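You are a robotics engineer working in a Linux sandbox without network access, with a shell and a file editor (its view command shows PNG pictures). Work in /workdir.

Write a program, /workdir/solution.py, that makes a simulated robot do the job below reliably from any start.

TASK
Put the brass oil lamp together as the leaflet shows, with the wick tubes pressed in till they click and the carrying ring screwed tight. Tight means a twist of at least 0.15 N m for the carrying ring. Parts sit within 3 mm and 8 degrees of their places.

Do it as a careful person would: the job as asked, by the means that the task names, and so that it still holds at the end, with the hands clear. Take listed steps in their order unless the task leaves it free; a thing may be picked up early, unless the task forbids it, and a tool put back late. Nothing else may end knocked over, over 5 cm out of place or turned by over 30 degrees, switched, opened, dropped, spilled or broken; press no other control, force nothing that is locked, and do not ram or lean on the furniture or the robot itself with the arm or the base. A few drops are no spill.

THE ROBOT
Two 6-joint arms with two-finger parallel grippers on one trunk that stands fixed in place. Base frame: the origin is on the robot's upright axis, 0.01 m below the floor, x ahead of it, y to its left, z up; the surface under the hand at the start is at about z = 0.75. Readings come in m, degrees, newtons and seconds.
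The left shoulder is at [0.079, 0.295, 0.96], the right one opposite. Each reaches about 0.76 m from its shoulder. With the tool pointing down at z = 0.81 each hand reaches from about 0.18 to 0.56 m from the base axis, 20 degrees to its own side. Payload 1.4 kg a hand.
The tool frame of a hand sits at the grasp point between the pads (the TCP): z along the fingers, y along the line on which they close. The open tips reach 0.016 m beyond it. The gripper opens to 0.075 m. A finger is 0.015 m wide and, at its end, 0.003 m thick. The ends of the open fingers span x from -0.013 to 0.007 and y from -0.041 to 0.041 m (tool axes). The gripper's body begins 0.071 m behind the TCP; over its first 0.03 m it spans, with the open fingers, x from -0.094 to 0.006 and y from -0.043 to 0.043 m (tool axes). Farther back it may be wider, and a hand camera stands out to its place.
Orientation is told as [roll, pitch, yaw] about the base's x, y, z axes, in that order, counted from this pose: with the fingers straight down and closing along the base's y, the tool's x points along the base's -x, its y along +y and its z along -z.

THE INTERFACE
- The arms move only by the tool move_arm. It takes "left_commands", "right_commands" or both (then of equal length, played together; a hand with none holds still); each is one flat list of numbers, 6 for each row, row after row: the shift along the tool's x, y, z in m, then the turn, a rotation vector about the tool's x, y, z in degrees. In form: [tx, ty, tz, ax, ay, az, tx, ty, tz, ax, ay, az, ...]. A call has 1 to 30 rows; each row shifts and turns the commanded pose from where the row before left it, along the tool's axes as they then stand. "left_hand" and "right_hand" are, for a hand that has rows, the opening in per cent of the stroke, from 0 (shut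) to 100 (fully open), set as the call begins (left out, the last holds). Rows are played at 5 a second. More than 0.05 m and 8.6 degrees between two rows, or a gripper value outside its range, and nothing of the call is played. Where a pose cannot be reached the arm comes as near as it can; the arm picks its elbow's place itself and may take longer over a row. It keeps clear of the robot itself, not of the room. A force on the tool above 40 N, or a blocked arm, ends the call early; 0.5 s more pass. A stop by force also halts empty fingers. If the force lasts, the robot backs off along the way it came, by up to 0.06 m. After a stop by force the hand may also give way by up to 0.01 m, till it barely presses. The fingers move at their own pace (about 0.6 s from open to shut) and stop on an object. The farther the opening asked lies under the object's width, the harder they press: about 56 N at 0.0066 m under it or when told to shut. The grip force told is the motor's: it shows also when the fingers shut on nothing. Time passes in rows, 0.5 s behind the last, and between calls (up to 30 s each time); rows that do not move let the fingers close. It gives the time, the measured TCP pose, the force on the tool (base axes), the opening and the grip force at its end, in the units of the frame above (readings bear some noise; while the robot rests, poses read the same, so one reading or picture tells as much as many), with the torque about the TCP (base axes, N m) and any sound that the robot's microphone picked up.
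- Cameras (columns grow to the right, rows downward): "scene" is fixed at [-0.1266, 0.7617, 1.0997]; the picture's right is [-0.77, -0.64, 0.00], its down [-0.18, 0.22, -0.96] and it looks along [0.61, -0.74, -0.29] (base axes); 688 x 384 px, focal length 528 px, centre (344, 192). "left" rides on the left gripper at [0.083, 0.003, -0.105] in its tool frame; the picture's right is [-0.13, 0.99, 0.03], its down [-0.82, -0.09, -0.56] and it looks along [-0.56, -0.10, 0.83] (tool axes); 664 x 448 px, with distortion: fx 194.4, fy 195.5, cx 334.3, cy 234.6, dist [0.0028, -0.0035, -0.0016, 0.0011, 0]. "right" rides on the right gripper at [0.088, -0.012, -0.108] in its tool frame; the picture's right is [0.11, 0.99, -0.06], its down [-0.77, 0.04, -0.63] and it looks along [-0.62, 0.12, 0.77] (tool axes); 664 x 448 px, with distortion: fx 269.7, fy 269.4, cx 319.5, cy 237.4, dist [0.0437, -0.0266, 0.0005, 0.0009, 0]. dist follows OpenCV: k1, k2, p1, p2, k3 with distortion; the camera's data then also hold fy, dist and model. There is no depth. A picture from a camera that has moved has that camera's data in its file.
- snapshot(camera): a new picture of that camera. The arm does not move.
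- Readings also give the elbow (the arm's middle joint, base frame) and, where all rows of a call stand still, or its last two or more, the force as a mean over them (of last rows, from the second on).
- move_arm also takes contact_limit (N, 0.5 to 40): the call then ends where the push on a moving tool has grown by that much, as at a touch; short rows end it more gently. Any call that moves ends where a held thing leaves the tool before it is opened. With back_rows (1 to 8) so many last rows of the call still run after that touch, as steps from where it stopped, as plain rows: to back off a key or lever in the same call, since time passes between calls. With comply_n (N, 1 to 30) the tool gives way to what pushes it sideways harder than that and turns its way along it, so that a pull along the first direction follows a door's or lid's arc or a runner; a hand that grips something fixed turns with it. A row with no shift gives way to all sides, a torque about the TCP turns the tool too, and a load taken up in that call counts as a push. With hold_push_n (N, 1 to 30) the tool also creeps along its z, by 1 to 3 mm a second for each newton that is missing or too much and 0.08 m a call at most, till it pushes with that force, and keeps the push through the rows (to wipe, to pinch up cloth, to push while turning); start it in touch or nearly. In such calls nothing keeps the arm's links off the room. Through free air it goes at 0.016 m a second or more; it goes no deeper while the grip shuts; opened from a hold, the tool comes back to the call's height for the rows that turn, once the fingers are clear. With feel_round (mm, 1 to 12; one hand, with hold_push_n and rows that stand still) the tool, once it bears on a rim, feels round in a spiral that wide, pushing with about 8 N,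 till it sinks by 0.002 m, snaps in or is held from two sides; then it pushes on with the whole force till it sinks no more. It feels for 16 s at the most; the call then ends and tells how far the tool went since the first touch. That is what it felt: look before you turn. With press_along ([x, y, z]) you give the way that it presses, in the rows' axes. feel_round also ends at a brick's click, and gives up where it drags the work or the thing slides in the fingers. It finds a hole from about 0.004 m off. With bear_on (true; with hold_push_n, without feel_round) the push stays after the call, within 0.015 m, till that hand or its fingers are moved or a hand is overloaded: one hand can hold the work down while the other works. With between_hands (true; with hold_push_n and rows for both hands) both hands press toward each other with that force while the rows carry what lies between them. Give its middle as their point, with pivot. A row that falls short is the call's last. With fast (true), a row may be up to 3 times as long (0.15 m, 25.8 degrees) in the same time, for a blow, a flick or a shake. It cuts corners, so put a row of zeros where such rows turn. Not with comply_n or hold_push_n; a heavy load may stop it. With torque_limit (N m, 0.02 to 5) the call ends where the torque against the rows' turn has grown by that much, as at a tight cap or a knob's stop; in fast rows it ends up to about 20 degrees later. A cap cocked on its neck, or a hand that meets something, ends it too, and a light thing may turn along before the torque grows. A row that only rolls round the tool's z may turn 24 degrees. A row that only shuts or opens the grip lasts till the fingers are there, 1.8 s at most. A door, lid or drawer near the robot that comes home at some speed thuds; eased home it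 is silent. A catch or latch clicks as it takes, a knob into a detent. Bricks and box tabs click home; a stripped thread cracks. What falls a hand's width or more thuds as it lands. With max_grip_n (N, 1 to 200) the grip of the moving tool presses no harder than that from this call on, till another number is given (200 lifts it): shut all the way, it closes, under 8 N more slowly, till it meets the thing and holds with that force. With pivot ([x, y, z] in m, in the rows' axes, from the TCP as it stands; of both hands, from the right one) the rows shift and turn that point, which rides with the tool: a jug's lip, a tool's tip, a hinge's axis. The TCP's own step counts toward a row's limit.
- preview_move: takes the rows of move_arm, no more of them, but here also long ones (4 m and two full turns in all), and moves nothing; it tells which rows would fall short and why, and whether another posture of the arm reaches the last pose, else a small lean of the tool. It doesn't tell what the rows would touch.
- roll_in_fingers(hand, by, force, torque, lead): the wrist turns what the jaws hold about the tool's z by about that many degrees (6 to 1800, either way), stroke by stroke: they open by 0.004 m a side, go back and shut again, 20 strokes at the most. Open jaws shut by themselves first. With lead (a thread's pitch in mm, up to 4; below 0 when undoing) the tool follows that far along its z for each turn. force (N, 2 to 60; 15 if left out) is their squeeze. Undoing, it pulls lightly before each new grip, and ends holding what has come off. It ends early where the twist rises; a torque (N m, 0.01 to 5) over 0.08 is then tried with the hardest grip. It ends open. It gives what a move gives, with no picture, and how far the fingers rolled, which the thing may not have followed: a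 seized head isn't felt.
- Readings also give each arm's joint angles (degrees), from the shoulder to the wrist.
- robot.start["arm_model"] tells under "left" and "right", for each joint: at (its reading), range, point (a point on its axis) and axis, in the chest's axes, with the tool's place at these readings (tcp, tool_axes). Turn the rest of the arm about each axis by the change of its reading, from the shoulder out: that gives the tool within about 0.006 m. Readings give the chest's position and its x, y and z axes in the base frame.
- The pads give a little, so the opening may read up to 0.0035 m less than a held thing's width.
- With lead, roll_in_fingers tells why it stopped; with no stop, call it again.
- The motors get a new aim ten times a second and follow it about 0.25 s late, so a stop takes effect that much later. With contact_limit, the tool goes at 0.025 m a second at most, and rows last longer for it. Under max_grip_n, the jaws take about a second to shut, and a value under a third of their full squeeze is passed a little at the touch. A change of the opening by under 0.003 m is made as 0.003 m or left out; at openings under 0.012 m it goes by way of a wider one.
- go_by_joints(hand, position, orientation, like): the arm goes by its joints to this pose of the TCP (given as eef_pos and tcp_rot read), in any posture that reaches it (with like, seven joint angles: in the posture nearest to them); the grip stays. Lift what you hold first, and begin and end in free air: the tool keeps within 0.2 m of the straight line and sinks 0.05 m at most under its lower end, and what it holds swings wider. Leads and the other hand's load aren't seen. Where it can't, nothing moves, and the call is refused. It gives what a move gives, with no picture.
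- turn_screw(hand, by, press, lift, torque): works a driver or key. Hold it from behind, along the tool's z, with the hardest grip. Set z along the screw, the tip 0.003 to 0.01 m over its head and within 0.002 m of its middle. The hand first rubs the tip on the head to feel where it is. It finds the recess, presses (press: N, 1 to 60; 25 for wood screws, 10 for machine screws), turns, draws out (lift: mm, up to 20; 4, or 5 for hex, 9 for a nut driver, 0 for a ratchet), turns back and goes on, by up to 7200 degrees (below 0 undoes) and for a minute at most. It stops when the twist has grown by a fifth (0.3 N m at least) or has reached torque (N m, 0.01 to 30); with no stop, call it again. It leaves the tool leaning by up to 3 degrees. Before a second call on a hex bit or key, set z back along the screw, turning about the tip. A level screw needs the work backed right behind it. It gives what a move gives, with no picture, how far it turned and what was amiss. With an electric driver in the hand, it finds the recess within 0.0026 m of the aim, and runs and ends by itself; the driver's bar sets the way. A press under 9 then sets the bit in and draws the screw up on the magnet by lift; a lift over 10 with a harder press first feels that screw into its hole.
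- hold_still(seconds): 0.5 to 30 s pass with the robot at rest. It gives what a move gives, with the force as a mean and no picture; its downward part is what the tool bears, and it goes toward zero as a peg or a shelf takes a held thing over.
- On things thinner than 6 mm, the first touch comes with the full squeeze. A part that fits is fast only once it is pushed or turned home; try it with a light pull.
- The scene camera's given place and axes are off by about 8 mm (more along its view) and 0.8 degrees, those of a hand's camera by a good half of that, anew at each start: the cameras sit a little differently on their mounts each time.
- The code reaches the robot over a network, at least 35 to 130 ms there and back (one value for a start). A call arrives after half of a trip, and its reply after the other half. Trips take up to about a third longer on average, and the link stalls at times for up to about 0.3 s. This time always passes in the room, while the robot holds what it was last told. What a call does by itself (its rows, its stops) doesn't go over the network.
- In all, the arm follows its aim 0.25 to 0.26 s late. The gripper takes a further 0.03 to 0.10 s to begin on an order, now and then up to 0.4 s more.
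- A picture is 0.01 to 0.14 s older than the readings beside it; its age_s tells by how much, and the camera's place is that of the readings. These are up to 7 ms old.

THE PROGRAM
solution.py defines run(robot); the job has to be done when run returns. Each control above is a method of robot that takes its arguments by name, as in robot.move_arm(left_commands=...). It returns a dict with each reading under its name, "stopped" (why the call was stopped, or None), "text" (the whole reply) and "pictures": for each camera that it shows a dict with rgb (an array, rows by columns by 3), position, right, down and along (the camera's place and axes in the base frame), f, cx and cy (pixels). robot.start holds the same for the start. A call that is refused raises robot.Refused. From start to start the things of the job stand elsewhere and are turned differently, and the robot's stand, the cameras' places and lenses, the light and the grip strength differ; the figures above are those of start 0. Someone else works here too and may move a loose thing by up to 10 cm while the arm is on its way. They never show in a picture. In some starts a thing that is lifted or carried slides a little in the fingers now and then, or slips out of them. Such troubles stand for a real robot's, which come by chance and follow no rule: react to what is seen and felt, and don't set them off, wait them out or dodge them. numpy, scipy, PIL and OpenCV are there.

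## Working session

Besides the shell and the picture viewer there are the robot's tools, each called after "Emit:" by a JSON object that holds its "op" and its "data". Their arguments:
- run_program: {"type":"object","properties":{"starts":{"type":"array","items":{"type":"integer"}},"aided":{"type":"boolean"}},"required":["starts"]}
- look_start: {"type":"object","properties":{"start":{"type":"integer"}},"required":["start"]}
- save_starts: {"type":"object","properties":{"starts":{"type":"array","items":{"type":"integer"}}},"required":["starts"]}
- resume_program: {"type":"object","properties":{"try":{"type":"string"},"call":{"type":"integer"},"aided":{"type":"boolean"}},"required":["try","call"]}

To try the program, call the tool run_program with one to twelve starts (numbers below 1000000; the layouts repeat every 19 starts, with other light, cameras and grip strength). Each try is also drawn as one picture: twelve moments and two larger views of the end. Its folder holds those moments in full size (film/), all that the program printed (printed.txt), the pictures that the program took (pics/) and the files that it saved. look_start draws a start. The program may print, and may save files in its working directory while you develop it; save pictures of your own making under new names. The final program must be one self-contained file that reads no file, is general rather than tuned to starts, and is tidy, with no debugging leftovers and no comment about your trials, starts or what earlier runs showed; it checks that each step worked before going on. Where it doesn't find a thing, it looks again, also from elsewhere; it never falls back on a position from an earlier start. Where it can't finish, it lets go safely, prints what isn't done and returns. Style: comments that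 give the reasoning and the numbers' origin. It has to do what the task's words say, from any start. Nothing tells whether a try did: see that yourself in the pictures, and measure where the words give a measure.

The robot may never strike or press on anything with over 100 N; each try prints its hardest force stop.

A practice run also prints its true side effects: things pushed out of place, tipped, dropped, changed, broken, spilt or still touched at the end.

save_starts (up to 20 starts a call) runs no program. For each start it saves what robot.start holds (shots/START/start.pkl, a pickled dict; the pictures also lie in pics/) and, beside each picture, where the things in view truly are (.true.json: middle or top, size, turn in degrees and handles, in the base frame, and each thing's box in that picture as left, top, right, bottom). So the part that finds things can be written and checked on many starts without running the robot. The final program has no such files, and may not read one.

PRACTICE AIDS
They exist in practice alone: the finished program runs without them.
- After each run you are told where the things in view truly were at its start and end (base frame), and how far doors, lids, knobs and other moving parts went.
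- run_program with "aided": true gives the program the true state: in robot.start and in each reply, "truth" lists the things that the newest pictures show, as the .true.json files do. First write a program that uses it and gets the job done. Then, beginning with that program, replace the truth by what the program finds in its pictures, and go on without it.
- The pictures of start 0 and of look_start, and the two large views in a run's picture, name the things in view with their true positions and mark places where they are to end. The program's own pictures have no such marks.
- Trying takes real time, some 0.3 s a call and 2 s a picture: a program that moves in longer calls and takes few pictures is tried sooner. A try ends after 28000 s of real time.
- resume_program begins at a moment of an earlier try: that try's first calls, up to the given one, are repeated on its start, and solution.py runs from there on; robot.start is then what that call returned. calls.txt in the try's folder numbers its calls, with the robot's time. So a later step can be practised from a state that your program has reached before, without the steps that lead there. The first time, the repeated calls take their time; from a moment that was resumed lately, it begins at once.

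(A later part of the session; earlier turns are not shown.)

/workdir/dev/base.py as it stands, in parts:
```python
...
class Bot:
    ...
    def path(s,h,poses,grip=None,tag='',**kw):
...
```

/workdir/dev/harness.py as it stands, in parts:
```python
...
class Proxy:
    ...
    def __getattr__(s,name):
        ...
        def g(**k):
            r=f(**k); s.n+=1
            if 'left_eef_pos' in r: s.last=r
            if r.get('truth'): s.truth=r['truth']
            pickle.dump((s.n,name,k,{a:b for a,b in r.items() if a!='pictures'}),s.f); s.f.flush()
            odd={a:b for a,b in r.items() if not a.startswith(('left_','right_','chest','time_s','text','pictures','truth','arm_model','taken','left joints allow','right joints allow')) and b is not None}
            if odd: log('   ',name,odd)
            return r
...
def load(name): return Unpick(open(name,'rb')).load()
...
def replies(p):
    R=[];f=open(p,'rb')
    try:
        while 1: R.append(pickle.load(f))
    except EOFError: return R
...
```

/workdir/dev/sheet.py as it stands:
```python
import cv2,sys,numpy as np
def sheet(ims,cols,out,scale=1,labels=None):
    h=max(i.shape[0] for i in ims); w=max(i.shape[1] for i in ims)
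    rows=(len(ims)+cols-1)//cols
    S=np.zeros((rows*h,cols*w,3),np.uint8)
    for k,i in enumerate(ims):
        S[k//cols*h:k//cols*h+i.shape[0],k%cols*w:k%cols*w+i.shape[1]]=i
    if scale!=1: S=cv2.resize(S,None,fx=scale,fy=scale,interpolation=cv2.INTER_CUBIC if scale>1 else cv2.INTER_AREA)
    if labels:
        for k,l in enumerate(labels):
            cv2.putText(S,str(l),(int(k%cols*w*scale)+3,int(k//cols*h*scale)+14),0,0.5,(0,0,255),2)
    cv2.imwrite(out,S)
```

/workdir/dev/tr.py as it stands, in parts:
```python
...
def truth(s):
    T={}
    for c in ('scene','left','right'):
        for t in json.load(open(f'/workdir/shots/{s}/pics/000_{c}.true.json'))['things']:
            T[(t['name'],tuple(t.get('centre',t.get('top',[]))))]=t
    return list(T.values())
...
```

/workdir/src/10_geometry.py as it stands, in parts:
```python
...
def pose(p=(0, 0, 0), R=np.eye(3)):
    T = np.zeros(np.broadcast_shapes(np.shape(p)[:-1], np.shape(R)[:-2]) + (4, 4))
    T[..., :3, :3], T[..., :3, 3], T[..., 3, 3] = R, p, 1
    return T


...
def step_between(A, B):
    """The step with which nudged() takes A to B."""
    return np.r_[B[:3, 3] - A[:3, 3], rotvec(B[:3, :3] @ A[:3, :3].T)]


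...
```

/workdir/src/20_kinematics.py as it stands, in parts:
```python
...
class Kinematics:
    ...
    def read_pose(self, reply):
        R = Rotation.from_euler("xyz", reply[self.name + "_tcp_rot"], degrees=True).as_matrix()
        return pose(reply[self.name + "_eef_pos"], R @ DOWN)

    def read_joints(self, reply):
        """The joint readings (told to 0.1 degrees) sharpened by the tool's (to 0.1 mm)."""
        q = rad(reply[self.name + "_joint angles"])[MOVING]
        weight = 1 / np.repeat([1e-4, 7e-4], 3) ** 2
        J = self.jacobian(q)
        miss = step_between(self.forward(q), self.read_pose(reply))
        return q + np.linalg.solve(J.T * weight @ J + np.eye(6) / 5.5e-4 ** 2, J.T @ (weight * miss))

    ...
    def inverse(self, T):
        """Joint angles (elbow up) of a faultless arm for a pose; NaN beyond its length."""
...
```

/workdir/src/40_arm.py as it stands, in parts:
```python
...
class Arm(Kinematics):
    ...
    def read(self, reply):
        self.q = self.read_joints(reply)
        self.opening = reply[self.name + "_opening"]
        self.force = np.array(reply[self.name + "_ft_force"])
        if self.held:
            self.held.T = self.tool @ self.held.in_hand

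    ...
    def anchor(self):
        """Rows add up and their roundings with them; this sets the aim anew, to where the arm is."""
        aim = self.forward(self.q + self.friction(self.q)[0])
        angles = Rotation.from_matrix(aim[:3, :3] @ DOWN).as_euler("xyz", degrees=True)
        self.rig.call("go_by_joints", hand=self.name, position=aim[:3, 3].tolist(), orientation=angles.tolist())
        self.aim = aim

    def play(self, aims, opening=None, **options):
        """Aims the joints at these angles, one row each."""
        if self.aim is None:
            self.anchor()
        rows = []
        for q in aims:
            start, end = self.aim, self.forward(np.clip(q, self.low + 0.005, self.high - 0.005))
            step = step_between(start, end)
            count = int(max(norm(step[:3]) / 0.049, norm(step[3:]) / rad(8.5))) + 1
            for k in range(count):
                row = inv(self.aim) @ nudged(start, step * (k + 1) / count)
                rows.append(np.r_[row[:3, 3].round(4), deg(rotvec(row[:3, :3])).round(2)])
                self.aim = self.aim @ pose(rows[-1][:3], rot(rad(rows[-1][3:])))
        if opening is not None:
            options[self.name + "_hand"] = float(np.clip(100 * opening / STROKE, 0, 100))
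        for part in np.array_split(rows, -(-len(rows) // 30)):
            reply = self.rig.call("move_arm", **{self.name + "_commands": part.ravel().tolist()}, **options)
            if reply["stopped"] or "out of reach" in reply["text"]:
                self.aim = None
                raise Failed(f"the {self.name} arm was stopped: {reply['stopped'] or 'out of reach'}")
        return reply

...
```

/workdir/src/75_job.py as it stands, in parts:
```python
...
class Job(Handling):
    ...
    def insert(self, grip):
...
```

Emit:
{"op": "run_program", "data": {"starts": [0,14,16,10]}}

```text
start 0: the program ran to its end; ended at 348 s after 195 calls; force stops 0; side effects: lamp foot is still touched; picture: runs/028_start0/film.png
truly, at the start (base frame, m): lamp foot middle [0.554, 0.048, 0.853], turned -158.0 degrees; brass baluster middle [0.279, 0.345, 0.772], turned 50.0 degrees; drip dish middle [0.586, 0.191, 0.76], turned -63.0 degrees; ribbed ball middle [0.494, -0.131, 0.761], turned 19.0 degrees; four-spout oil font middle [0.391, -0.046, 0.768], turned 2.0 degrees; font lid middle [0.416, 0.102, 0.761], turned 131.0 degrees; snuffer cap middle [0.382, 0.313, 0.779], turned 157.0 degrees; snuffer cap middle [0.458, 0.282, 0.763], turned 122.0 degrees; snuffer cap middle [0.468, 0.142, 0.763], turned -43.0 degrees; snuffer cap middle [0.264, 0.268, 0.763], turned -4.0 degrees; shade arm middle [0.587, -0.116, 0.771], turned -131.0 degrees; brass shield middle [0.442, -0.346, 0.793], turned -165.0 degrees; brass shield middle [0.5, -0.336, 0.793], turned -171.0 degrees; wick tube middle [0.459, 0.32, 0.758], turned 0.0 degrees; wick tube middle [0.537, 0.332, 0.758], turned 144.0 degrees; wick tube middle [0.446, 0.465, 0.758], turned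 26.0 degrees
truly, at the end (base frame, m): lamp foot middle [0.54, 0.038, 0.853], turned -162.0 degrees; brass baluster middle [0.279, 0.345, 0.772], turned 50.0 degrees; drip dish middle [0.586, 0.191, 0.76], turned -63.0 degrees; ribbed ball middle [0.494, -0.131, 0.761], turned 19.0 degrees; font lid middle [0.416, 0.102, 0.761], turned 131.0 degrees; snuffer cap middle [0.382, 0.313, 0.779], turned 157.0 degrees; snuffer cap middle [0.458, 0.282, 0.763], turned 122.0 degrees; snuffer cap middle [0.468, 0.142, 0.763], turned -43.0 degrees; snuffer cap middle [0.264, 0.268, 0.763], turned -4.0 degrees; shade arm middle [0.587, -0.116, 0.771], turned -131.0 degrees; brass shield middle [0.5, -0.336, 0.793], turned -171.0 degrees; wick tube middle [0.459, 0.32, 0.758], turned 0.0 degrees; wick tube middle [0.537, 0.332, 0.758], turned 144.0 degrees; wick tube middle [0.446, 0.465, 0.758], turned 26.0 degrees; wick tube middle [0.475, 0.397, 0.758], turned 68.0 degrees; leaflet middle [0.764, 0.231, 0.879], turned -79.0 degrees

start 14: the program ran to its end; ended at 1458 s after 847 calls; force stops 0; side effects: none; picture: runs/028_start14/film.png
truly, at the start (base frame, m): lamp foot middle [0.466, 0.017, 0.84], turned -89.0 degrees; brass baluster middle [0.597, 0.005, 0.76], turned -157.0 degrees; drip dish middle [0.487, 0.241, 0.748], turned -67.0 degrees; ribbed ball middle [0.437, 0.335, 0.749], turned -149.0 degrees; four-spout oil font middle [0.427, -0.194, 0.756], turned 113.0 degrees; font lid middle [0.317, -0.083, 0.749], turned -123.0 degrees; snuffer cap middle [0.33, 0.478, 0.751], turned -128.0 degrees; snuffer cap middle [0.496, 0.152, 0.751], turned -135.0 degrees; snuffer cap middle [0.522, 0.303, 0.745], turned -9.0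 degrees; snuffer cap middle [0.431, 0.165, 0.751], turned 158.0 degrees; shade arm middle [0.709, -0.063, 0.759], turned -145.0 degrees; brass shield middle [0.497, -0.319, 0.78], turned -173.0 degrees; brass shield middle [0.556, -0.313, 0.78], turned -77.0 degrees; wick tube middle [0.502, 0.346, 0.746], turned 131.0 degrees; wick tube middle [0.205, 0.234, 0.746], turned 176.0 degrees; wick tube middle [0.354, 0.08, 0.746], turned 175.0 degrees
truly, at the end (base frame, m): lamp foot middle [0.376, -0.056, 0.84], turned -91.0 degrees; brass baluster middle [0.377, -0.056, 0.788], turned -141.0 degrees; drip dish middle [0.376, -0.056, 0.82], turned -67.0 degrees; ribbed ball middle [0.376, -0.056, 0.841], turned -176.0 degrees; four-spout oil font middle [0.376, -0.056, 0.87], turned 123.0 degrees; font lid middle [0.376, -0.056, 0.9], turned -121.0 degrees; snuffer cap middle [0.363, -0.116, 0.907], turned 146.0 degrees; snuffer cap middle [0.39, 0.004, 0.907], turned -161.0 degrees; snuffer cap middle [0.316, -0.043, 0.907], turned 145.0 degrees; snuffer cap middle [0.435, -0.069, 0.907], turned 126.0 degrees; shade arm middle [0.376, -0.056, 0.907], turned -57.0 degrees; brass shield middle [0.497, -0.319, 0.78], turned -173.0 degrees; brass shield middle [0.556, -0.313, 0.78], turned -77.0 degrees; wick tube middle [0.364, -0.115, 0.89], turned 155.0 degrees; wick tube middle [0.317, -0.043, 0.89], turned 176.0 degrees; wick tube middle [0.436, -0.069, 0.89], turned -144.0 degrees

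start 16: the program ran to its end; ended at 1491 s after 936 calls; force stops 0; side effects: none; picture: runs/028_start16/film.png
truly, at the start (base frame, m): lamp foot middle [0.496, -0.051, 0.849], turned -10.0 degrees; brass baluster middle [0.32, -0.087, 0.77], turned 50.0 degrees; drip dish middle [0.512, 0.196, 0.758], turned 43.0 degrees; ribbed ball middle [0.324, -0.248, 0.759], turned 114.0 degrees; four-spout oil font middle [0.453, -0.238, 0.766], turned -93.0 degrees; font lid middle [0.65, -0.15, 0.759], turned 89.0 degrees; snuffer cap middle [0.548, 0.095, 0.762], turned -105.0 degrees; snuffer cap middle [0.428, 0.304, 0.762], turned -4.0 degrees; snuffer cap middle [0.569, 0.159, 0.755], turned -122.0 degrees; snuffer cap middle [0.371, -0.025, 0.762], turned -52.0 degrees; shade arm middle [0.644, -0.358, 0.769], turned 89.0 degrees; brass shield middle [0.388, -0.38, 0.79], turned -60.0 degrees; brass shield middle [0.436, -0.347, 0.79], turned 27.0 degrees; wick tube middle [0.475, 0.118, 0.756], turned 11.0 degrees; wick tube middle [0.285, 0.131, 0.756], turned 0.0 degrees; wick tube middle [0.516, 0.081, 0.756], turned 65.0 degrees
truly, at the end (base frame, m): lamp foot middle [0.38, -0.057, 0.849], turned -16.0 degrees; brass baluster middle [0.38, -0.056, 0.797], turned 68.0 degrees; drip dish middle [0.379, -0.056, 0.83], turned -5.0 degrees; ribbed ball middle [0.38, -0.057, 0.85], turned 132.0 degrees; four-spout oil font middle [0.379, -0.056, 0.879], turned -59.0 degrees; font lid middle [0.38, -0.057, 0.908], turned 120.0 degrees; snuffer cap middle [0.365, -0.115, 0.915], turned -150.0 degrees; snuffer cap middle [0.395, 0.003, 0.915], turned -50.0 degrees; snuffer cap middle [0.321, -0.041, 0.915], turned -82.0 degrees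; snuffer cap middle [0.437, -0.072, 0.915], turned -73.0 degrees; shade arm middle [0.38, -0.057, 0.915], turned 119.0 degrees; brass shield middle [0.388, -0.38, 0.79], turned -60.0 degrees; brass shield middle [0.436, -0.347, 0.79], turned 27.0 degrees; wick tube middle [0.364, -0.115, 0.899], turned 153.0 degrees; wick tube middle [0.438, -0.071, 0.899], turned 107.0 degrees; wick tube middle [0.321, -0.041, 0.899], turned 119.0 degrees

start 10: the program ran to its end; ended at 528 s after 300 calls; force stops 0; side effects: the hand isn't clear of lamp foot; picture: runs/028_start10/film.png
truly, at the start (base frame, m): lamp foot middle [0.433, -0.212, 0.831], turned -57.0 degrees; brass baluster middle [0.588, -0.216, 0.753], turned 69.0 degrees; drip dish middle [0.58, -0.033, 0.74], turned -108.0 degrees; ribbed ball middle [0.43, 0.239, 0.741], turned 132.0 degrees; four-spout oil font middle [0.322, -0.351, 0.749], turned 174.0 degrees; font lid middle [0.447, -0.406, 0.741], turned -133.0 degrees; snuffer cap middle [0.583, -0.014, 0.749], turned 43.0 degrees; snuffer cap middle [0.341, 0.026, 0.744], turned 46.0 degrees; snuffer cap middle [0.314, -0.136, 0.744], turned 123.0 degrees; snuffer cap middle [0.615, -0.274, 0.744], turned -162.0 degrees; shade arm middle [0.572, -0.458, 0.751], turned -82.0 degrees; brass shield middle [0.314, -0.471, 0.772], turned 154.0 degrees; brass shield middle [0.366, -0.496, 0.772], turned 154.0 degrees; wick tube middle [0.559, 0.201, 0.739], turned 164.0 degrees; wick tube middle [0.529, 0.1, 0.739], turned 63.0 degrees; wick tube middle [0.647, -0.076, 0.739], turned 60.0 degrees
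truly, at the end (base frame, m): lamp foot middle [0.471, -0.137, 0.831], turned -50.0 degrees; brass baluster middle [0.341, -0.061, 0.745], turned 69.0 degrees; drip dish middle [0.58, -0.033, 0.74], turned -108.0 degrees; ribbed ball middle [0.43, 0.239, 0.741], turned 132.0 degrees; four-spout oil font middle [0.322, -0.351, 0.749], turned 174.0 degrees; font lid middle [0.447, -0.406, 0.741], turned -133.0 degrees; snuffer cap middle [0.471, -0.327, 0.744], turned -8.0 degrees; snuffer cap middle [0.341, 0.026, 0.744], turned 46.0 degrees; snuffer cap middle [0.313, -0.137, 0.744], turned 123.0 degrees; snuffer cap middle [0.615, -0.274, 0.744], turned -162.0 degrees; shade arm middle [0.572, -0.458, 0.751], turned -82.0 degrees; brass shield middle [0.314, -0.471, 0.772], turned 154.0 degrees; brass shield middle [0.366, -0.496, 0.772], turned 154.0 degrees; wick tube middle [0.559, 0.201, 0.739], turned 164.0 degrees; wick tube middle [0.383, 0.16, 0.739], turned 63.0 degrees; wick tube middle [0.647, -0.076, 0.739], turned 60.0 degrees
```

```bash
cd /workdir && for s in 0 10; do echo == $s; awk '/checkpoint stock/{f=1} f' runs/028_start$s/log.txt | grep -vE "guesses|densest" | cut -c1-250; done; echo; awk '/checkpoint stock/{f=1} f' runs/028_start14/log.txt | grep -vE "guesses|densest" | cut -c1-200 | head -50
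```

```text
== 0
153 252s checkpoint stock
153 252s spot [ 0.38  -0.1    0.748] 2.0462917178364535 [np.float64(0.512), np.float64(0.377)]
161 268s refit font [-0.2  0.1  0.8] [0.5  0.48]
161 268s plan font [ 0.389 -0.046  0.767] ('right', 1.99, (0, 0, 22), 32, array([ 0.45 , -0.475,  0.748]))
164 286s refit font [ 0.2 -0.1 -0.2] [0.52 0.49 0.41]
168 292s   arrived [-0.3 -0.4  0.3]
169 294s   closed 0.0563 [-0.8  1.   0.2 -7.2 -9.  -5. ]
175 306s checkpoint room
183 324s refit foot [-0.1 -0.   0.5] [0.49 0.54]
183 324s plan foot [0.553 0.048 0.853] ('right', 0.02, (0, 0, 85), 64, array([ 0.38 , -0.1  ,  0.748]))
188 337s refit foot [-0.2 -0.1 -2.1] [0.46 0.53 0.31]
193 344s   arrived [0.1 0.2 0.9]
194 345s   closed 0.0075 [ -0.9   1.3   0.7  -2.9  -8.8 -13. ]
195 348s     move_arm {'stopped': 'stopped in row 9 (right hand): the arm was blocked; the commanded pose is now the measured one', 'stops so far': 1, 'stopped in row 9 (right hand)': 'the arm was blocked; the commanded pose is now the measured one'}
195 348s CRASH Failed('the right arm was stopped: stopped in row 9 (right hand): the arm was blocked; the commanded pose is now the measured one') ['harness.py:49', 'solution.py:7', '75_job.py:45', '70_handling.py:141', '70_handling.py:76', '70_handl
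195 348s checkpoint crash
== 10
175 301s checkpoint stock
175 301s spot [ 0.39  -0.08   0.729] 0.7785979354964723 [np.float64(0.503), np.float64(0.397)]
183 328s refit tube [-0.2  0.2 -0.2] [0.32 0.5 ]
183 328s plan tube [0.526 0.1   0.737] ('left', 10.92, (0, 0, 16), -168, array([0.361, 0.157, 0.737]))
186 334s refit tube [ 0.1 -0.1 -0.1] [0.31 0.51 0.43]
188 337s   arrived [0.6 0.7 1.1]
189 339s   closed 0.0321 [  1.    1.3   1.1 -16.4   4.9   9.4]
203 369s plan cap [ 0.58  -0.01   0.748] ('right', 2.76, (0, 0, 9), 26, array([ 0.475, -0.325,  0.729]))
211 384s   arrived [ 0.3 -0.3  1.9]
212 386s   closed 0.0138 [ 0.5 -0.6  2.   5.6  2.5 -0.7]
218 396s checkpoint room
224 406s refit foot [-0.6  0.6 -0.1] [0.5  0.75]
224 406s plan foot [ 0.43  -0.211  0.831] ('right', 0.03, (0, 0, 85), 64, array([ 0.39 , -0.08 ,  0.729]))
227 414s refit foot [-0.2 -0.  -1.4] [0.49 0.73 0.18]
229 417s   arrived [ 0.4 -0.5 -0.1]
230 419s   closed 0.0072 [  1.4  -1.    1.2   7.5 -22.7  -3.1]
248 446s foot [ 0.3897 -0.0776  0.7305] [ 0.0004 -0.0016  1.    ] 0.977 0.975 0.2300358199004626
248 446s checkpoint foot
254 455s refit baluster [ 0.1  0.4 -1. ] [0.59 0.45]
254 455s plan baluster [ 0.584 -0.215  0.75 ] ('right', 0.03, (0, 0, 43), 60, array([ 0.39 , -0.078,  0.757]))
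257 460s refit baluster [-0.1 -0.2  0.3] [0.58 0.45 0.62]
262 467s   arrived [ 0.3 -0.   1.2]
263 468s   closed 0.0255 [  1.1   0.1   2.2   7.9 -18.3  11. ]
266 474s mass 0.19979554999828192
271 480s measure [-2.1 -1.1 -0.3 -2.1  2.9  0.2] lamp [0.7 0.4 0.3 0.1] [0.73 0.7 ] [0.5 0.4 0.4]
274 481s measure [-0.2  0.3 -0.1 -4.   0.5 -0.1] lamp [0.  0.2 0.8 0.2] [0.73 0.69] [0.5 0.4 0.4]
280 489s trimmed True [-0.3  0.7  2.3  2.6  5.4  3.1]
281 490s entered [ -1.   -0.   -7.7 -13.4  27.1   1.4] [-1.5 -0.7 -2.4]
283 490s measure [-0.4  0.4 -0.3  0.7 -2.7  0.1] lamp [-0.4 -0.7 -0.   0. ] [0.76 0.63] [0.4 0.4 0.4]
284 493s lowered 0.1313 [-0.7 -0.2  0.5  1.3  4.1 -0.4] [-0.4  0.3 -0.1] 0.0255
285 495s lowered 0.0985 [-0.7 -0.5  0.8 -1.4  3.  -3.1] [ 0.  -1.4  1.8] 0.0255
286 497s lowered 0.0657 [-0.   0.1  1.2  1.9  0.9 -2.9] [-1.1  0.2  0.2] 0.0255
287 499s lowered 0.0328 [ 0.8 -0.5  1.6  2.6 -1.4 -5.3] [ 1.  -0.2  0.4] 0.0255
288 501s lowered 0.0 [ 1.8 -0.7  1.6  2.1 -1.2 -6.4] [-0.6  0.6  0.4] 0.0255
290 503s checkpoint 00baluster
298 521s refit dish [-0.3  0.3 -0.8] [0.62 0.61]
298 521s plan dish [ 0.576 -0.032  0.739] ('right', 0.64, (0, 0, 15), 51, array([ 0.39 , -0.078,  0.802]))
300 528s     move_arm {'stopped': 'stopped in row 20 (right hand): the arm was blocked (hand on something outside); the commanded pose is now the measured one', 'the right wrist leant on something, up to 28 N': '', 'stops so far': 1, 'stopped in row 
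300 528s CRASH Failed('the right arm was stopped: stopped in row 20 (right hand): the arm was blocked (hand on something outside); the commanded pose is now the measured one') ['harness.py:49', 'solution.py:9', '75_job.py:181', '70_handling.py:153', 
300 528s checkpoint crash

175 310s checkpoint stock
175 310s spot [ 0.38  -0.05   0.736] 0.9196049900956269 [np.float64(0.474), np.float64(0.406)]
183 329s refit lid [ 0.4  0.6 -0.8] [0.76 0.59]
183 329s plan lid [ 0.318 -0.077  0.746] ('right', 1.8, (0, 0, 17), 32, array([ 0.45 , -0.425,  0.736]))
186 338s refit lid [-0.1  0.1 -0.1] [0.76 0.58 0.41]
189 343s   arrived [0.8 0.1 0.7]
190 344s   closed 0.0168 [ 1.8  0.   1.6 10.9 -8.2 -6.9]
196 356s checkpoint room
204 373s refit foot [0.4 0.5 0.3] [0.58 0.5 ]
204 373s plan foot [0.468 0.022 0.84 ] ('right', 0.04, (0, 0, 85), 68, array([ 0.38 , -0.05 ,  0.736]))
209 385s refit foot [-0.   0.1 -1.7] [0.55 0.48 0.17]
213 392s   arrived [-0.2  0.5  0.8]
214 393s   closed 0.0073 [ 0.8 -0.9  0.7 15.  -8.1  5.9]
232 422s foot [ 0.3779 -0.05    0.7376] [-0.0029 -0.0011  1.    ] 0.995 0.993 0.5319880793974773
232 422s checkpoint foot
240 440s refit baluster [-1.1 -0.2  0.9] [0.58 0.46]
240 440s plan baluster [0.599 0.009 0.759] ('right', 0.03, (0, 0, 43), 60, array([ 0.378, -0.05 ,  0.765]))
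245 453s refit baluster [-0.1  0.1  0.1] [0.57 0.45 0.57]
250 460s   arrived [-0.2 -0.1  0.4]
251 461s   closed 0.0279 [-0.1 -0.   0.5 -1.7 -6.1 -8.5]
254 467s mass 0.20972746432630082
259 473s measure [-0.5 -0.1 -0.1 10.1  5.2 -2.1] lamp [-0.3 -0.5 -0.   0. ] [0.68 0.71] [0.4 0.4 0.4]
262 475s measure [-0.4  0.7  0.7  2.8 -1.4 -3. ] lamp [ 0.3 -0.7 -0.4 -0.2] [0.68 0.72] [0.3 0.3 0.3]
267 482s trimmed True [ 0.  -0.2  2.4  1.6  7.1 -6.4]
268 484s entered [ -0.4  -0.1  -8.6 -13.9  30.   -5.6] [-1.  -1.1 -1.7]
270 484s measure [  0.1   0.1  -0.8  12.3 -14.8   0.7] lamp [-0.4  0.6 -0.1  0.1] [0.7  0.74] [0.3 0.3 0.3]
271 487s lowered 0.1339 [-0.5 -1.1  0.   1.5  4.5 -0.3] [ 0.4 -0.4  0.1] 0.0279
272 489s lowered 0.1004 [ 0.8 -2.2  0.8  4.1  0.8 -4.8] [ 0.  -0.2  0.4] 0.0279
273 491s lowered 0.0669 [-0.4  0.  -0.2  0.8 -3.5 -3.6] [0.8 0.2 0.2] 0.0279
274 493s lowered 0.0335 [-0.6  0.6 -0.3  0.4 -0.3 -0. ] [-0.6  0.3 -1.4] 0.0279
275 495s lowered 0.0 [-0.7  1.   0.7  0.9 -2.4 -0.5] [-0.5  0.3 -0.9] 0.0279
277 498s checkpoint 00baluster
285 513s refit dish [-1.9  0.6  0. ] [0.73 0.69]
285 513s plan dish [0.488 0.246 0.747] ('right', 0.6, (0, 0, 15), 51, array([ 0.377, -0.051,  0.809]))
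290 526s refit dish [ 0.1 -0.3 -0.1] [0.68 0.68 0.36]
295 534s   arrived [ 0.1  0.3 -0.2]
296 535s   closed 0.0206 [-0.3  0.6 -0.3  2.3 -9.7 -5.5]
299 542s mass 0.2222616483841129
304 547s measure [-1.2 -1.1 -0.9 -7.1 12.1 -2.3] lamp [ 0.3  0.2 -0.7 -0.1] [0.41 0.48] [0.4 0.4 0.3]
307 549s measure [-0.1 -0.2  0.4  1.   0.5 -2.6] lamp [-0.3  0.4 -0.6 -0.1] [0.41 0.53] [0.4 0.4 0.3]
310 554s trimmed True [ 0.   0.   2.7 -5.3  2.1 -5.2]
311 555s entered [ -0.6  -0.2  -9.3 -21.7  29.1  -3.7] [-0.7 -0.5 -1.6]
313 555s measure [ 0.2 -0.2  0.  -1.4 -1.2 -2.2] lamp [ 0.1  0.3 -0.1 -0.2] [0.42 0.63] [0.4 0.4 0.3]
314 558s lowered 0.0936 [-0.8  0.3 -1.1 -4.9  5.2 -1. ] [0.4 0.7 0.3] 0.0206
315 560s lowered 0.0645 [-0.9  0.2  0.3  0.7 -5.9 -3.4] [0.3 0.2 0.3] 0.0206
316 562s lowered 0.0354 [-0.6  0.7 -0.7  0.5 -1.8 -1.9] [-0.1 -0.8 -0.5] 0.0206
317 564s lowered 0.0063 [-1.   1.2  1.   0.1 -1.3 -0.1] [0.3 0.2 0. ] 0.0206
319 566s checkpoint 01dish
327 583s refit ball [0. 0. 0.] [0.53 0.47]
327 583s plan ball [0.425 0.388 0.747] ('left', 0.45, (0, 0, 11), 48, array([ 0.377, -0.05 ,  0.827]))
```

View /workdir/runs/028_start14/film.png

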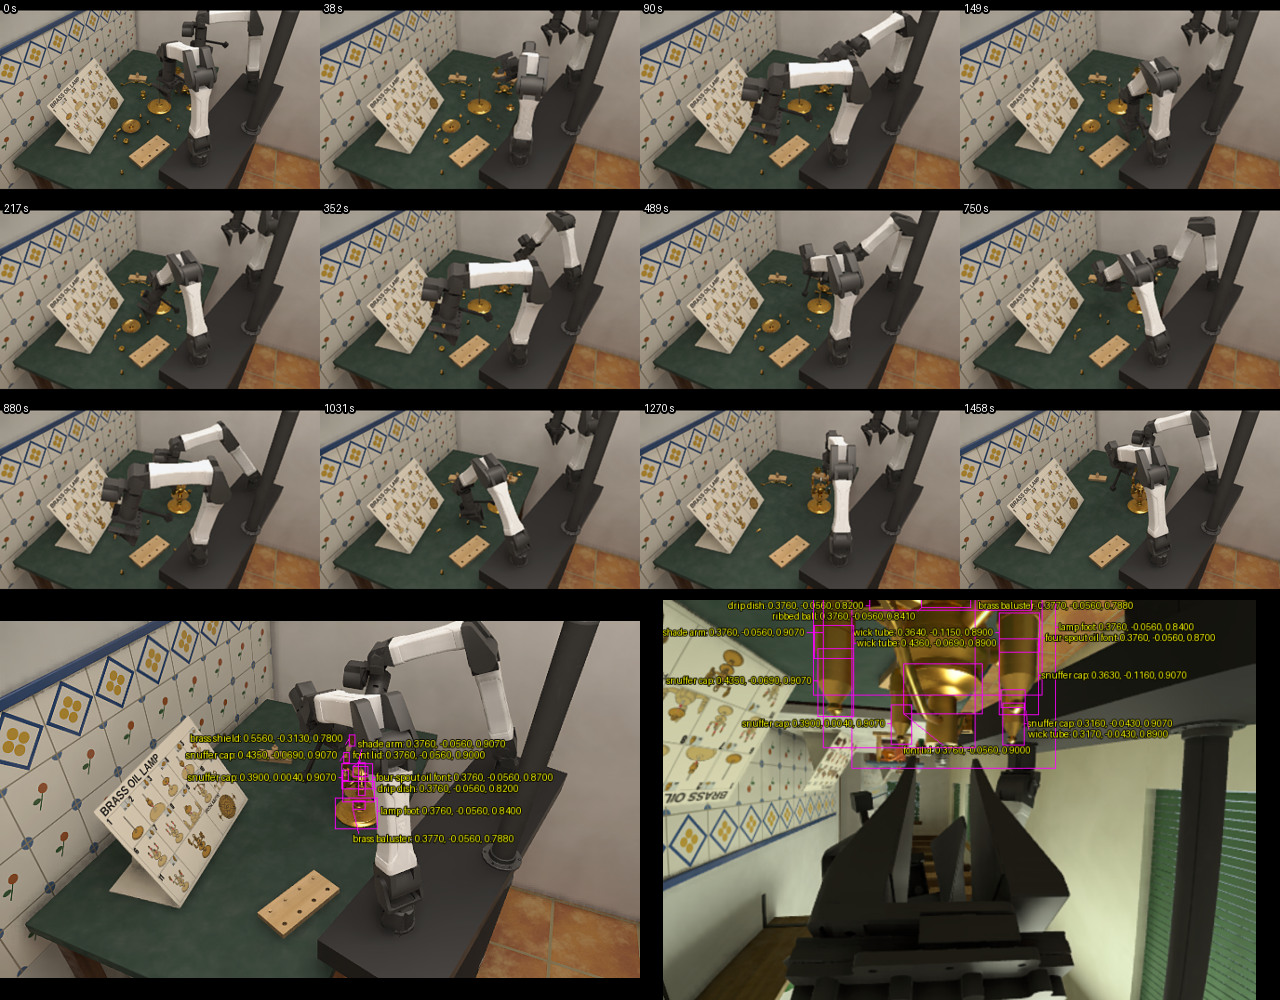

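```bash
cd /workdir && ls runs/028_start10/film; ls runs/028_start10/pics | tail -30 | tr '\n' ' '; sed -n 278,302p runs/028_start10/calls.txt | cut -c1-150
```

```text
00_0s.png
01_24s.png
02_50s.png
03_73s.png
04_99s.png
05_139s.png
06_166s.png
07_212s.png
08_269s.png
09_348s.png
10_438s.png
11_528s.png
281_right.json 281_right.png 284_right.json 284_right.png 287_right.json 287_right.png 290_right.json 290_right.png 293_right.json 293_right.png 296_right.json 296_right.png 307_right.json 307_right.png 310_right.json 310_right.png 311_left.json 311_left.png 313_right.json 313_right.png 314_left.json 314_left.png 323_right.json 323_right.png 324_left.json 324_left.png 337_right.json 337_right.png 340_right.json 340_right.png 278 486.4 s move_arm
279 487.6 s move_arm
280 488.8 s move_arm
281 490.5 s move_arm
282 490.6 s snapshot
283 490.8 s snapshot
284 492.9 s move_arm
285 494.9 s move_arm
286 496.8 s move_arm
287 498.8 s move_arm
288 500.8 s move_arm
289 501.7 s move_arm
290 503.3 s move_arm
291 504.2 s go_by_joints
292 508.1 s move_arm
293 509.0 s go_by_joints
294 513.8 s move_arm
295 513.9 s snapshot
296 514.9 s go_by_joints
297 520.7 s move_arm
298 520.8 s snapshot
299 523.7 s go_by_joints
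300 528.1 s move_arm
```

View /workdir/runs/028_start10/film.png

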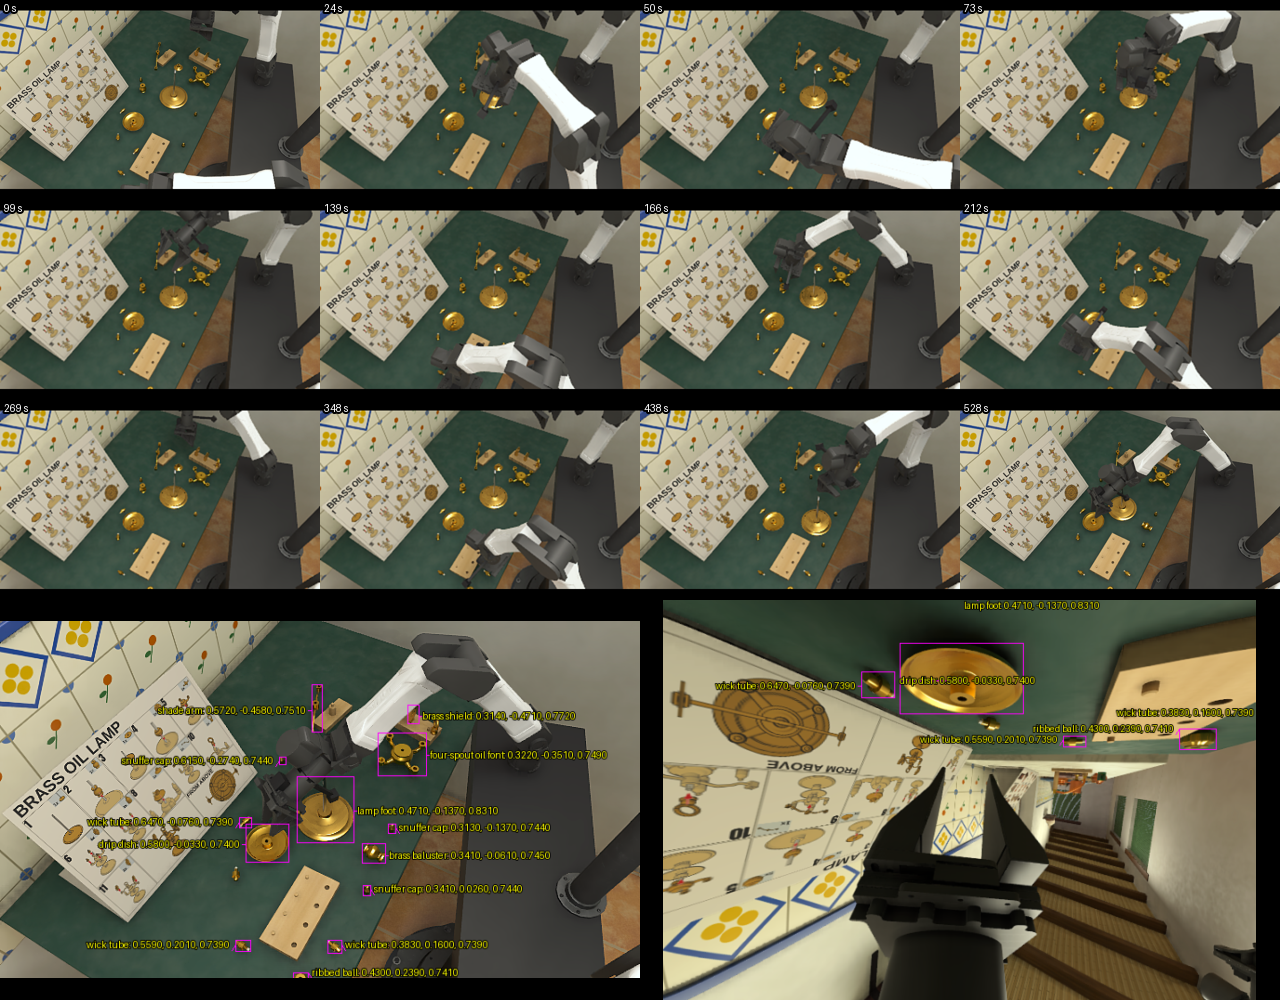

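```bash
cd /workdir && python -c "
import sys; sys.path.insert(0,'dev')
from sheet import sheet; import cv2
fs=['323_right','324_left','337_right','340_right']
sheet([cv2.imread('runs/028_start10/pics/%s.png'%f)[::-1,::-1] for f in fs],2,'tmp/s.png',0.9,fs)
"; cat runs/028_start10/printed.txt | tail -5; ls runs/028_start10 | grep -v show
```

```text
calls.txt
ck_00baluster.pkl
ck_crash.pkl
ck_foot.pkl
ck_room.pkl
ck_stock.pkl
film
film.png
log.txt
pics
printed.txt
replies.pkl
solution.py
```

View /workdir/tmp/s.png

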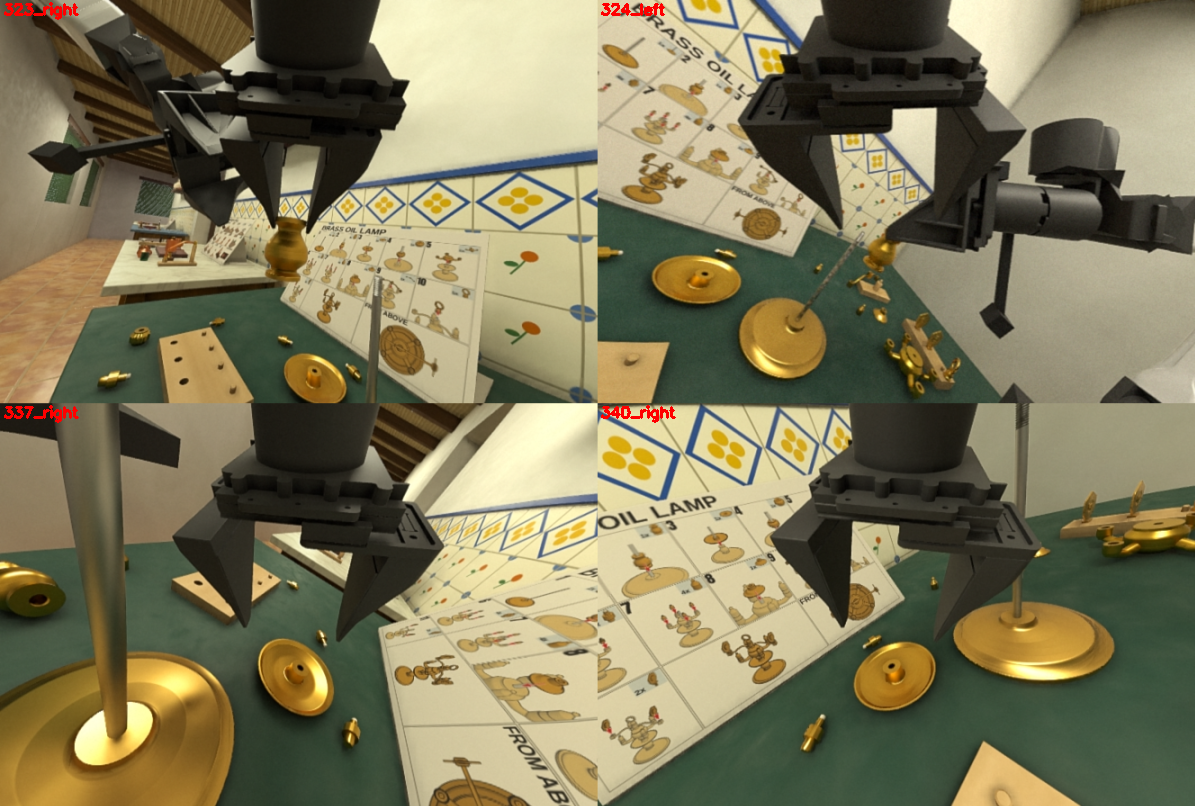

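```bash
cd /workdir
cat > dev/t_lift.py <<'E'
from rect import *
for s,n0 in ((0,194),(10,230),(14,214),(16,None)):
    d=f'/workdir/runs/028_start{s}/'
    if n0 is None:
        L=open(d+'log.txt').read().split('plan foot')[1]; n0=int([l for l in L.split('\n') if 'closed' in l][0].split()[0])
    j=load(d+'ck_room.pkl')[1]; a=j.main
    R=replies(d+'replies.pkl'); aim=None
    for n,name,k,r in R:
        if name=='go_by_joints' and k['hand']==a.name:
            aim=pose(k['position'],Rotation.from_euler('xyz',k['orientation'],degrees=True).as_matrix()@DOWN)
        if name=='move_arm' and a.name+'_commands' in k and aim is not None:
            for row in np.reshape(k[a.name+'_commands'],(-1,6)): aim=aim@pose(row[:3],rot(rad(row[3:])))
        if n0<=n<=n0+6 and name!='snapshot':
            st=step_between(a.read_pose(r),aim)
            print(s,n,name,len(k.get(a.name+'_commands',[]))//6,'lead mm',(st[:3]*1e3).round(),'deg',deg(norm(st[3:])).round(1),'q',deg(a.read_joints(r)).round(1),'dq',deg(a.inverse(aim)-a.read_joints(r)).round(1),r[a.name+'_ft_force'],r[a.name+'_eef_pos'])
E
cd dev && python t_lift.py
```

```text
0 194 move_arm 4 lead mm [ 2. -1.  5.] deg 0.7 q [ 36.9  46.8  96.2 -28.2  97.2   4.7] dq [ 0.  -0.4 -0.  -0.   0.5 -0.2] [1.5, 0.3, 0.3] [0.5556, 0.0505, 0.8411]
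0 195 move_arm 9 lead mm [ 42.  29. 191.] deg 27.9 q [ 36.9  43.7  95.9 -18.9  96.9   4.9] dq [  0.   -9.5  -5.8 -12.5   0.7  -0.2] [2.9, 2.7, -2.4] [0.5419, 0.0412, 0.8425]
10 230 move_arm 4 lead mm [-1.  1.  0.] deg 0.3 q [ 11.2  23.2 157.7 -67.2  85.4   2.8] dq [ 0.  -0.2  0.   0.2 -0.2  0.1] [0.2, -0.2, 0.7] [0.4318, -0.2106, 0.8203]
10 231 move_arm 8 lead mm [ 62.  12. 119.] deg 25.3 q [ 11.3  11.1 157.3 -47.2  85.3   3. ] dq [ -0.1  -5.8  -4.3 -15.1  -0.2  -0.1] [0.8, 0.4, -20.7] [0.4109, -0.2138, 0.8294]
10 232 go_by_joints 0 lead mm [ 57.  13. 103.] deg 23.1 q [ 11.3  11.2 157.4 -47.2  85.2   3. ] dq [  0.   -4.   -3.2 -15.9  -0.6   0.2] [0.9, -0.5, -17.2] [0.4102, -0.2137, 0.8284]
10 233 move_arm 12 lead mm [ 44.  29. 114.] deg 26.0 q [ 34.4  18.4 155.1 -57.8  92.3   6.5] dq [  0.2  -2.6  -2.7 -20.6   1.1   0.5] [-0.3, 0.6, -13.0] [0.3815, -0.0818, 0.8306]
10 234 move_arm 5 lead mm [ 47.  27. 118.] deg 25.8 q [ 34.1  25.  154.4 -67.8  92.3   6. ] dq [ -0.4  -2.6  -4.4 -18.9   0.1  -0.5] [-2.3, -0.3, -10.7] [0.3932, -0.0764, 0.8252]
10 235 move_arm 5 lead mm [ -5.  -5. -11.] deg 2.7 q [ 34.3  24.4 154.  -69.6  92.2   5.9] dq [-0.2  0.4  0.4  1.8  0.1  0.1] [0.2, 0.9, 1.3] [0.3992, -0.0709, 0.8382]
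10 236 move_arm 5 lead mm [-3. -2.  3.] deg 0.5 q [ 35.2  16.1 162.4 -69.3  92.9   6.5] dq [ 0.3 -1.6  0.8  0.9  0.7  0.5] [2.2, 0.1, -2.9] [0.366, -0.0886, 0.8495]
14 214 move_arm 4 lead mm [-0.  2.  3.] deg 0.6 q [ 36.   36.3 127.7 -55.4  81.3   1.2] dq [ 0.1 -0.3 -0.   0.  -0.4  0.1] [1.7, 1.3, 0.7] [0.4595, 0.0228, 0.8357]
14 215 move_arm 8 lead mm [ 41.  29. 157.] deg 27.0 q [ 35.8  30.2 127.4 -42.6  81.8   0.6] dq [ -0.4  -7.8  -4.5 -14.7  -0.9   0.7] [0.7, 0.8, -18.0] [0.4502, 0.0117, 0.8433]
14 216 go_by_joints 0 lead mm [ 38.  30. 132.] deg 24.6 q [ 35.9  30.4 127.5 -42.7  81.8   0.6] dq [ -0.   -5.3  -3.5 -15.8  -0.8   0.2] [0.7, 0.3, -14.9] [0.4497, 0.0117, 0.8419]
14 217 move_arm 14 lead mm [ 32.  26. 138.] deg 29.1 q [ 34.2  18.7 156.  -62.8  80.4  -0.1] dq [ -0.3  -6.6  -1.9 -20.5  -1.8  -0.1] [2.2, 2.6, -19.7] [0.368, -0.0568, 0.8423]
14 218 move_arm 4 lead mm [30. 27. 90.] deg 20.3 q [ 34.5  24.3 156.1 -72.1  80.2   0.5] dq [  0.3  -1.7  -3.  -15.6  -0.6   0.8] [-3.9, -2.5, -7.0] [0.3723, -0.0503, 0.839]
14 219 move_arm 4 lead mm [ -7.  -6. -12.] deg 2.5 q [ 34.6  23.4 155.  -72.9  80.1   0.9] dq [-0.   0.6  1.1  0.8  0.1 -0.4] [0.2, 0.0, 1.0] [0.3802, -0.0439, 0.853]
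14 220 move_arm 5 lead mm [-3. -3. -1.] deg 0.9 q [ 32.7  14.6 163.3 -72.1  78.5   0.2] dq [-0.5 -0.9  0.8  0.6 -1.  -0.8] [0.9, 2.1, -1.9] [0.355, -0.0711, 0.8663]
16 280 move_arm 4 lead mm [ 1. -0.  3.] deg 0.3 q [ 30.6  31.3 128.4 -46.6  91.4   1.1] dq [ 0.  -0.4  0.   0.1  0.2  0. ] [0.5, 0.9, -0.1] [0.4945, -0.0474, 0.8423]
16 281 move_arm 8 lead mm [ 46.  28. 155.] deg 26.7 q [ 30.5  25.8 127.2 -33.5  91.4   1. ] dq [  0.1  -7.9  -4.6 -14.2   0.1   0.1] [1.0, -0.2, -18.3] [0.4814, -0.0561, 0.8499]
16 282 go_by_joints 0 lead mm [ 46.  26. 126.] deg 23.9 q [ 30.5  25.9 127.3 -33.6  91.5   1. ] dq [ -0.1  -5.2  -3.6 -15.1   0.   -0. ] [0.1, -0.4, -15.1] [0.4809, -0.0561, 0.8487]
16 283 move_arm 14 lead mm [ 39.  28. 135.] deg 28.3 q [ 41.6  13.4 153.  -50.6 100.2   5.8] dq [ -0.   -6.5  -2.5 -19.    1.7   0.7] [2.3, 2.2, -18.4] [0.3705, -0.0581, 0.8495]
16 284 move_arm 5 lead mm [ 39.  25. 104.] deg 23.1 q [ 41.3  18.7 153.1 -60.1 100.3   5.7] dq [ -0.6  -2.   -3.3 -17.8   0.8   0.1] [-1.9, -2.0, -8.9] [0.3802, -0.0523, 0.8468]
16 285 move_arm 4 lead mm [ -4.  -6. -14.] deg 2.9 q [ 41.5  17.3 152.8 -61.3 100.3   6.1] dq [-0.2  1.2  0.4  1.2  0.  -0.4] [-0.4, -0.2, 0.4] [0.3851, -0.0462, 0.8629]
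16 286 move_arm 5 lead mm [-5. -3. -1.] deg 1.2 q [ 43.4   7.7 160.5 -59.7 101.8   6.6] dq [ 0.5 -1.8  0.7  2.2  0.9  0.9] [1.5, 0.7, -2.5] [0.353, -0.063, 0.8772]
```

```bash
cd /workdir/dev && cat tr.py && python -c "
from tr import *
for s in range(19):
    T=truth(s)
    print(s,[(t['name'][:9],[round(x,2) for x in (t.get('middle') or t.get('top'))[:2]]) for t in T if any(k in t['name'] for k in ('foot','ring','shield'))])
"
```

```text
import json,pickle,numpy as np
def truth(s):
    T={}
    for c in ('scene','left','right'):
        for t in json.load(open(f'/workdir/shots/{s}/pics/000_{c}.true.json'))['things']:
            T[(t['name'],tuple(t.get('centre',t.get('top',[]))))]=t
    return list(T.values())
def start(s): return pickle.load(open(f'/workdir/shots/{s}/start.pkl','rb'))Traceback (most recent call last):
  File "<string>", line 5, in <module>
    print(s,[(t['name'][:9],[round(x,2) for x in (t.get('middle') or t.get('top'))[:2]]) for t in T if any(k in t['name'] for k in ('foot','ring','shield'))])
                                                 ~~~~~~~~~~~~~~~~~~~~~~~~~~~~~~~~~^^^^
TypeError: 'NoneType' object is not subscriptable
```

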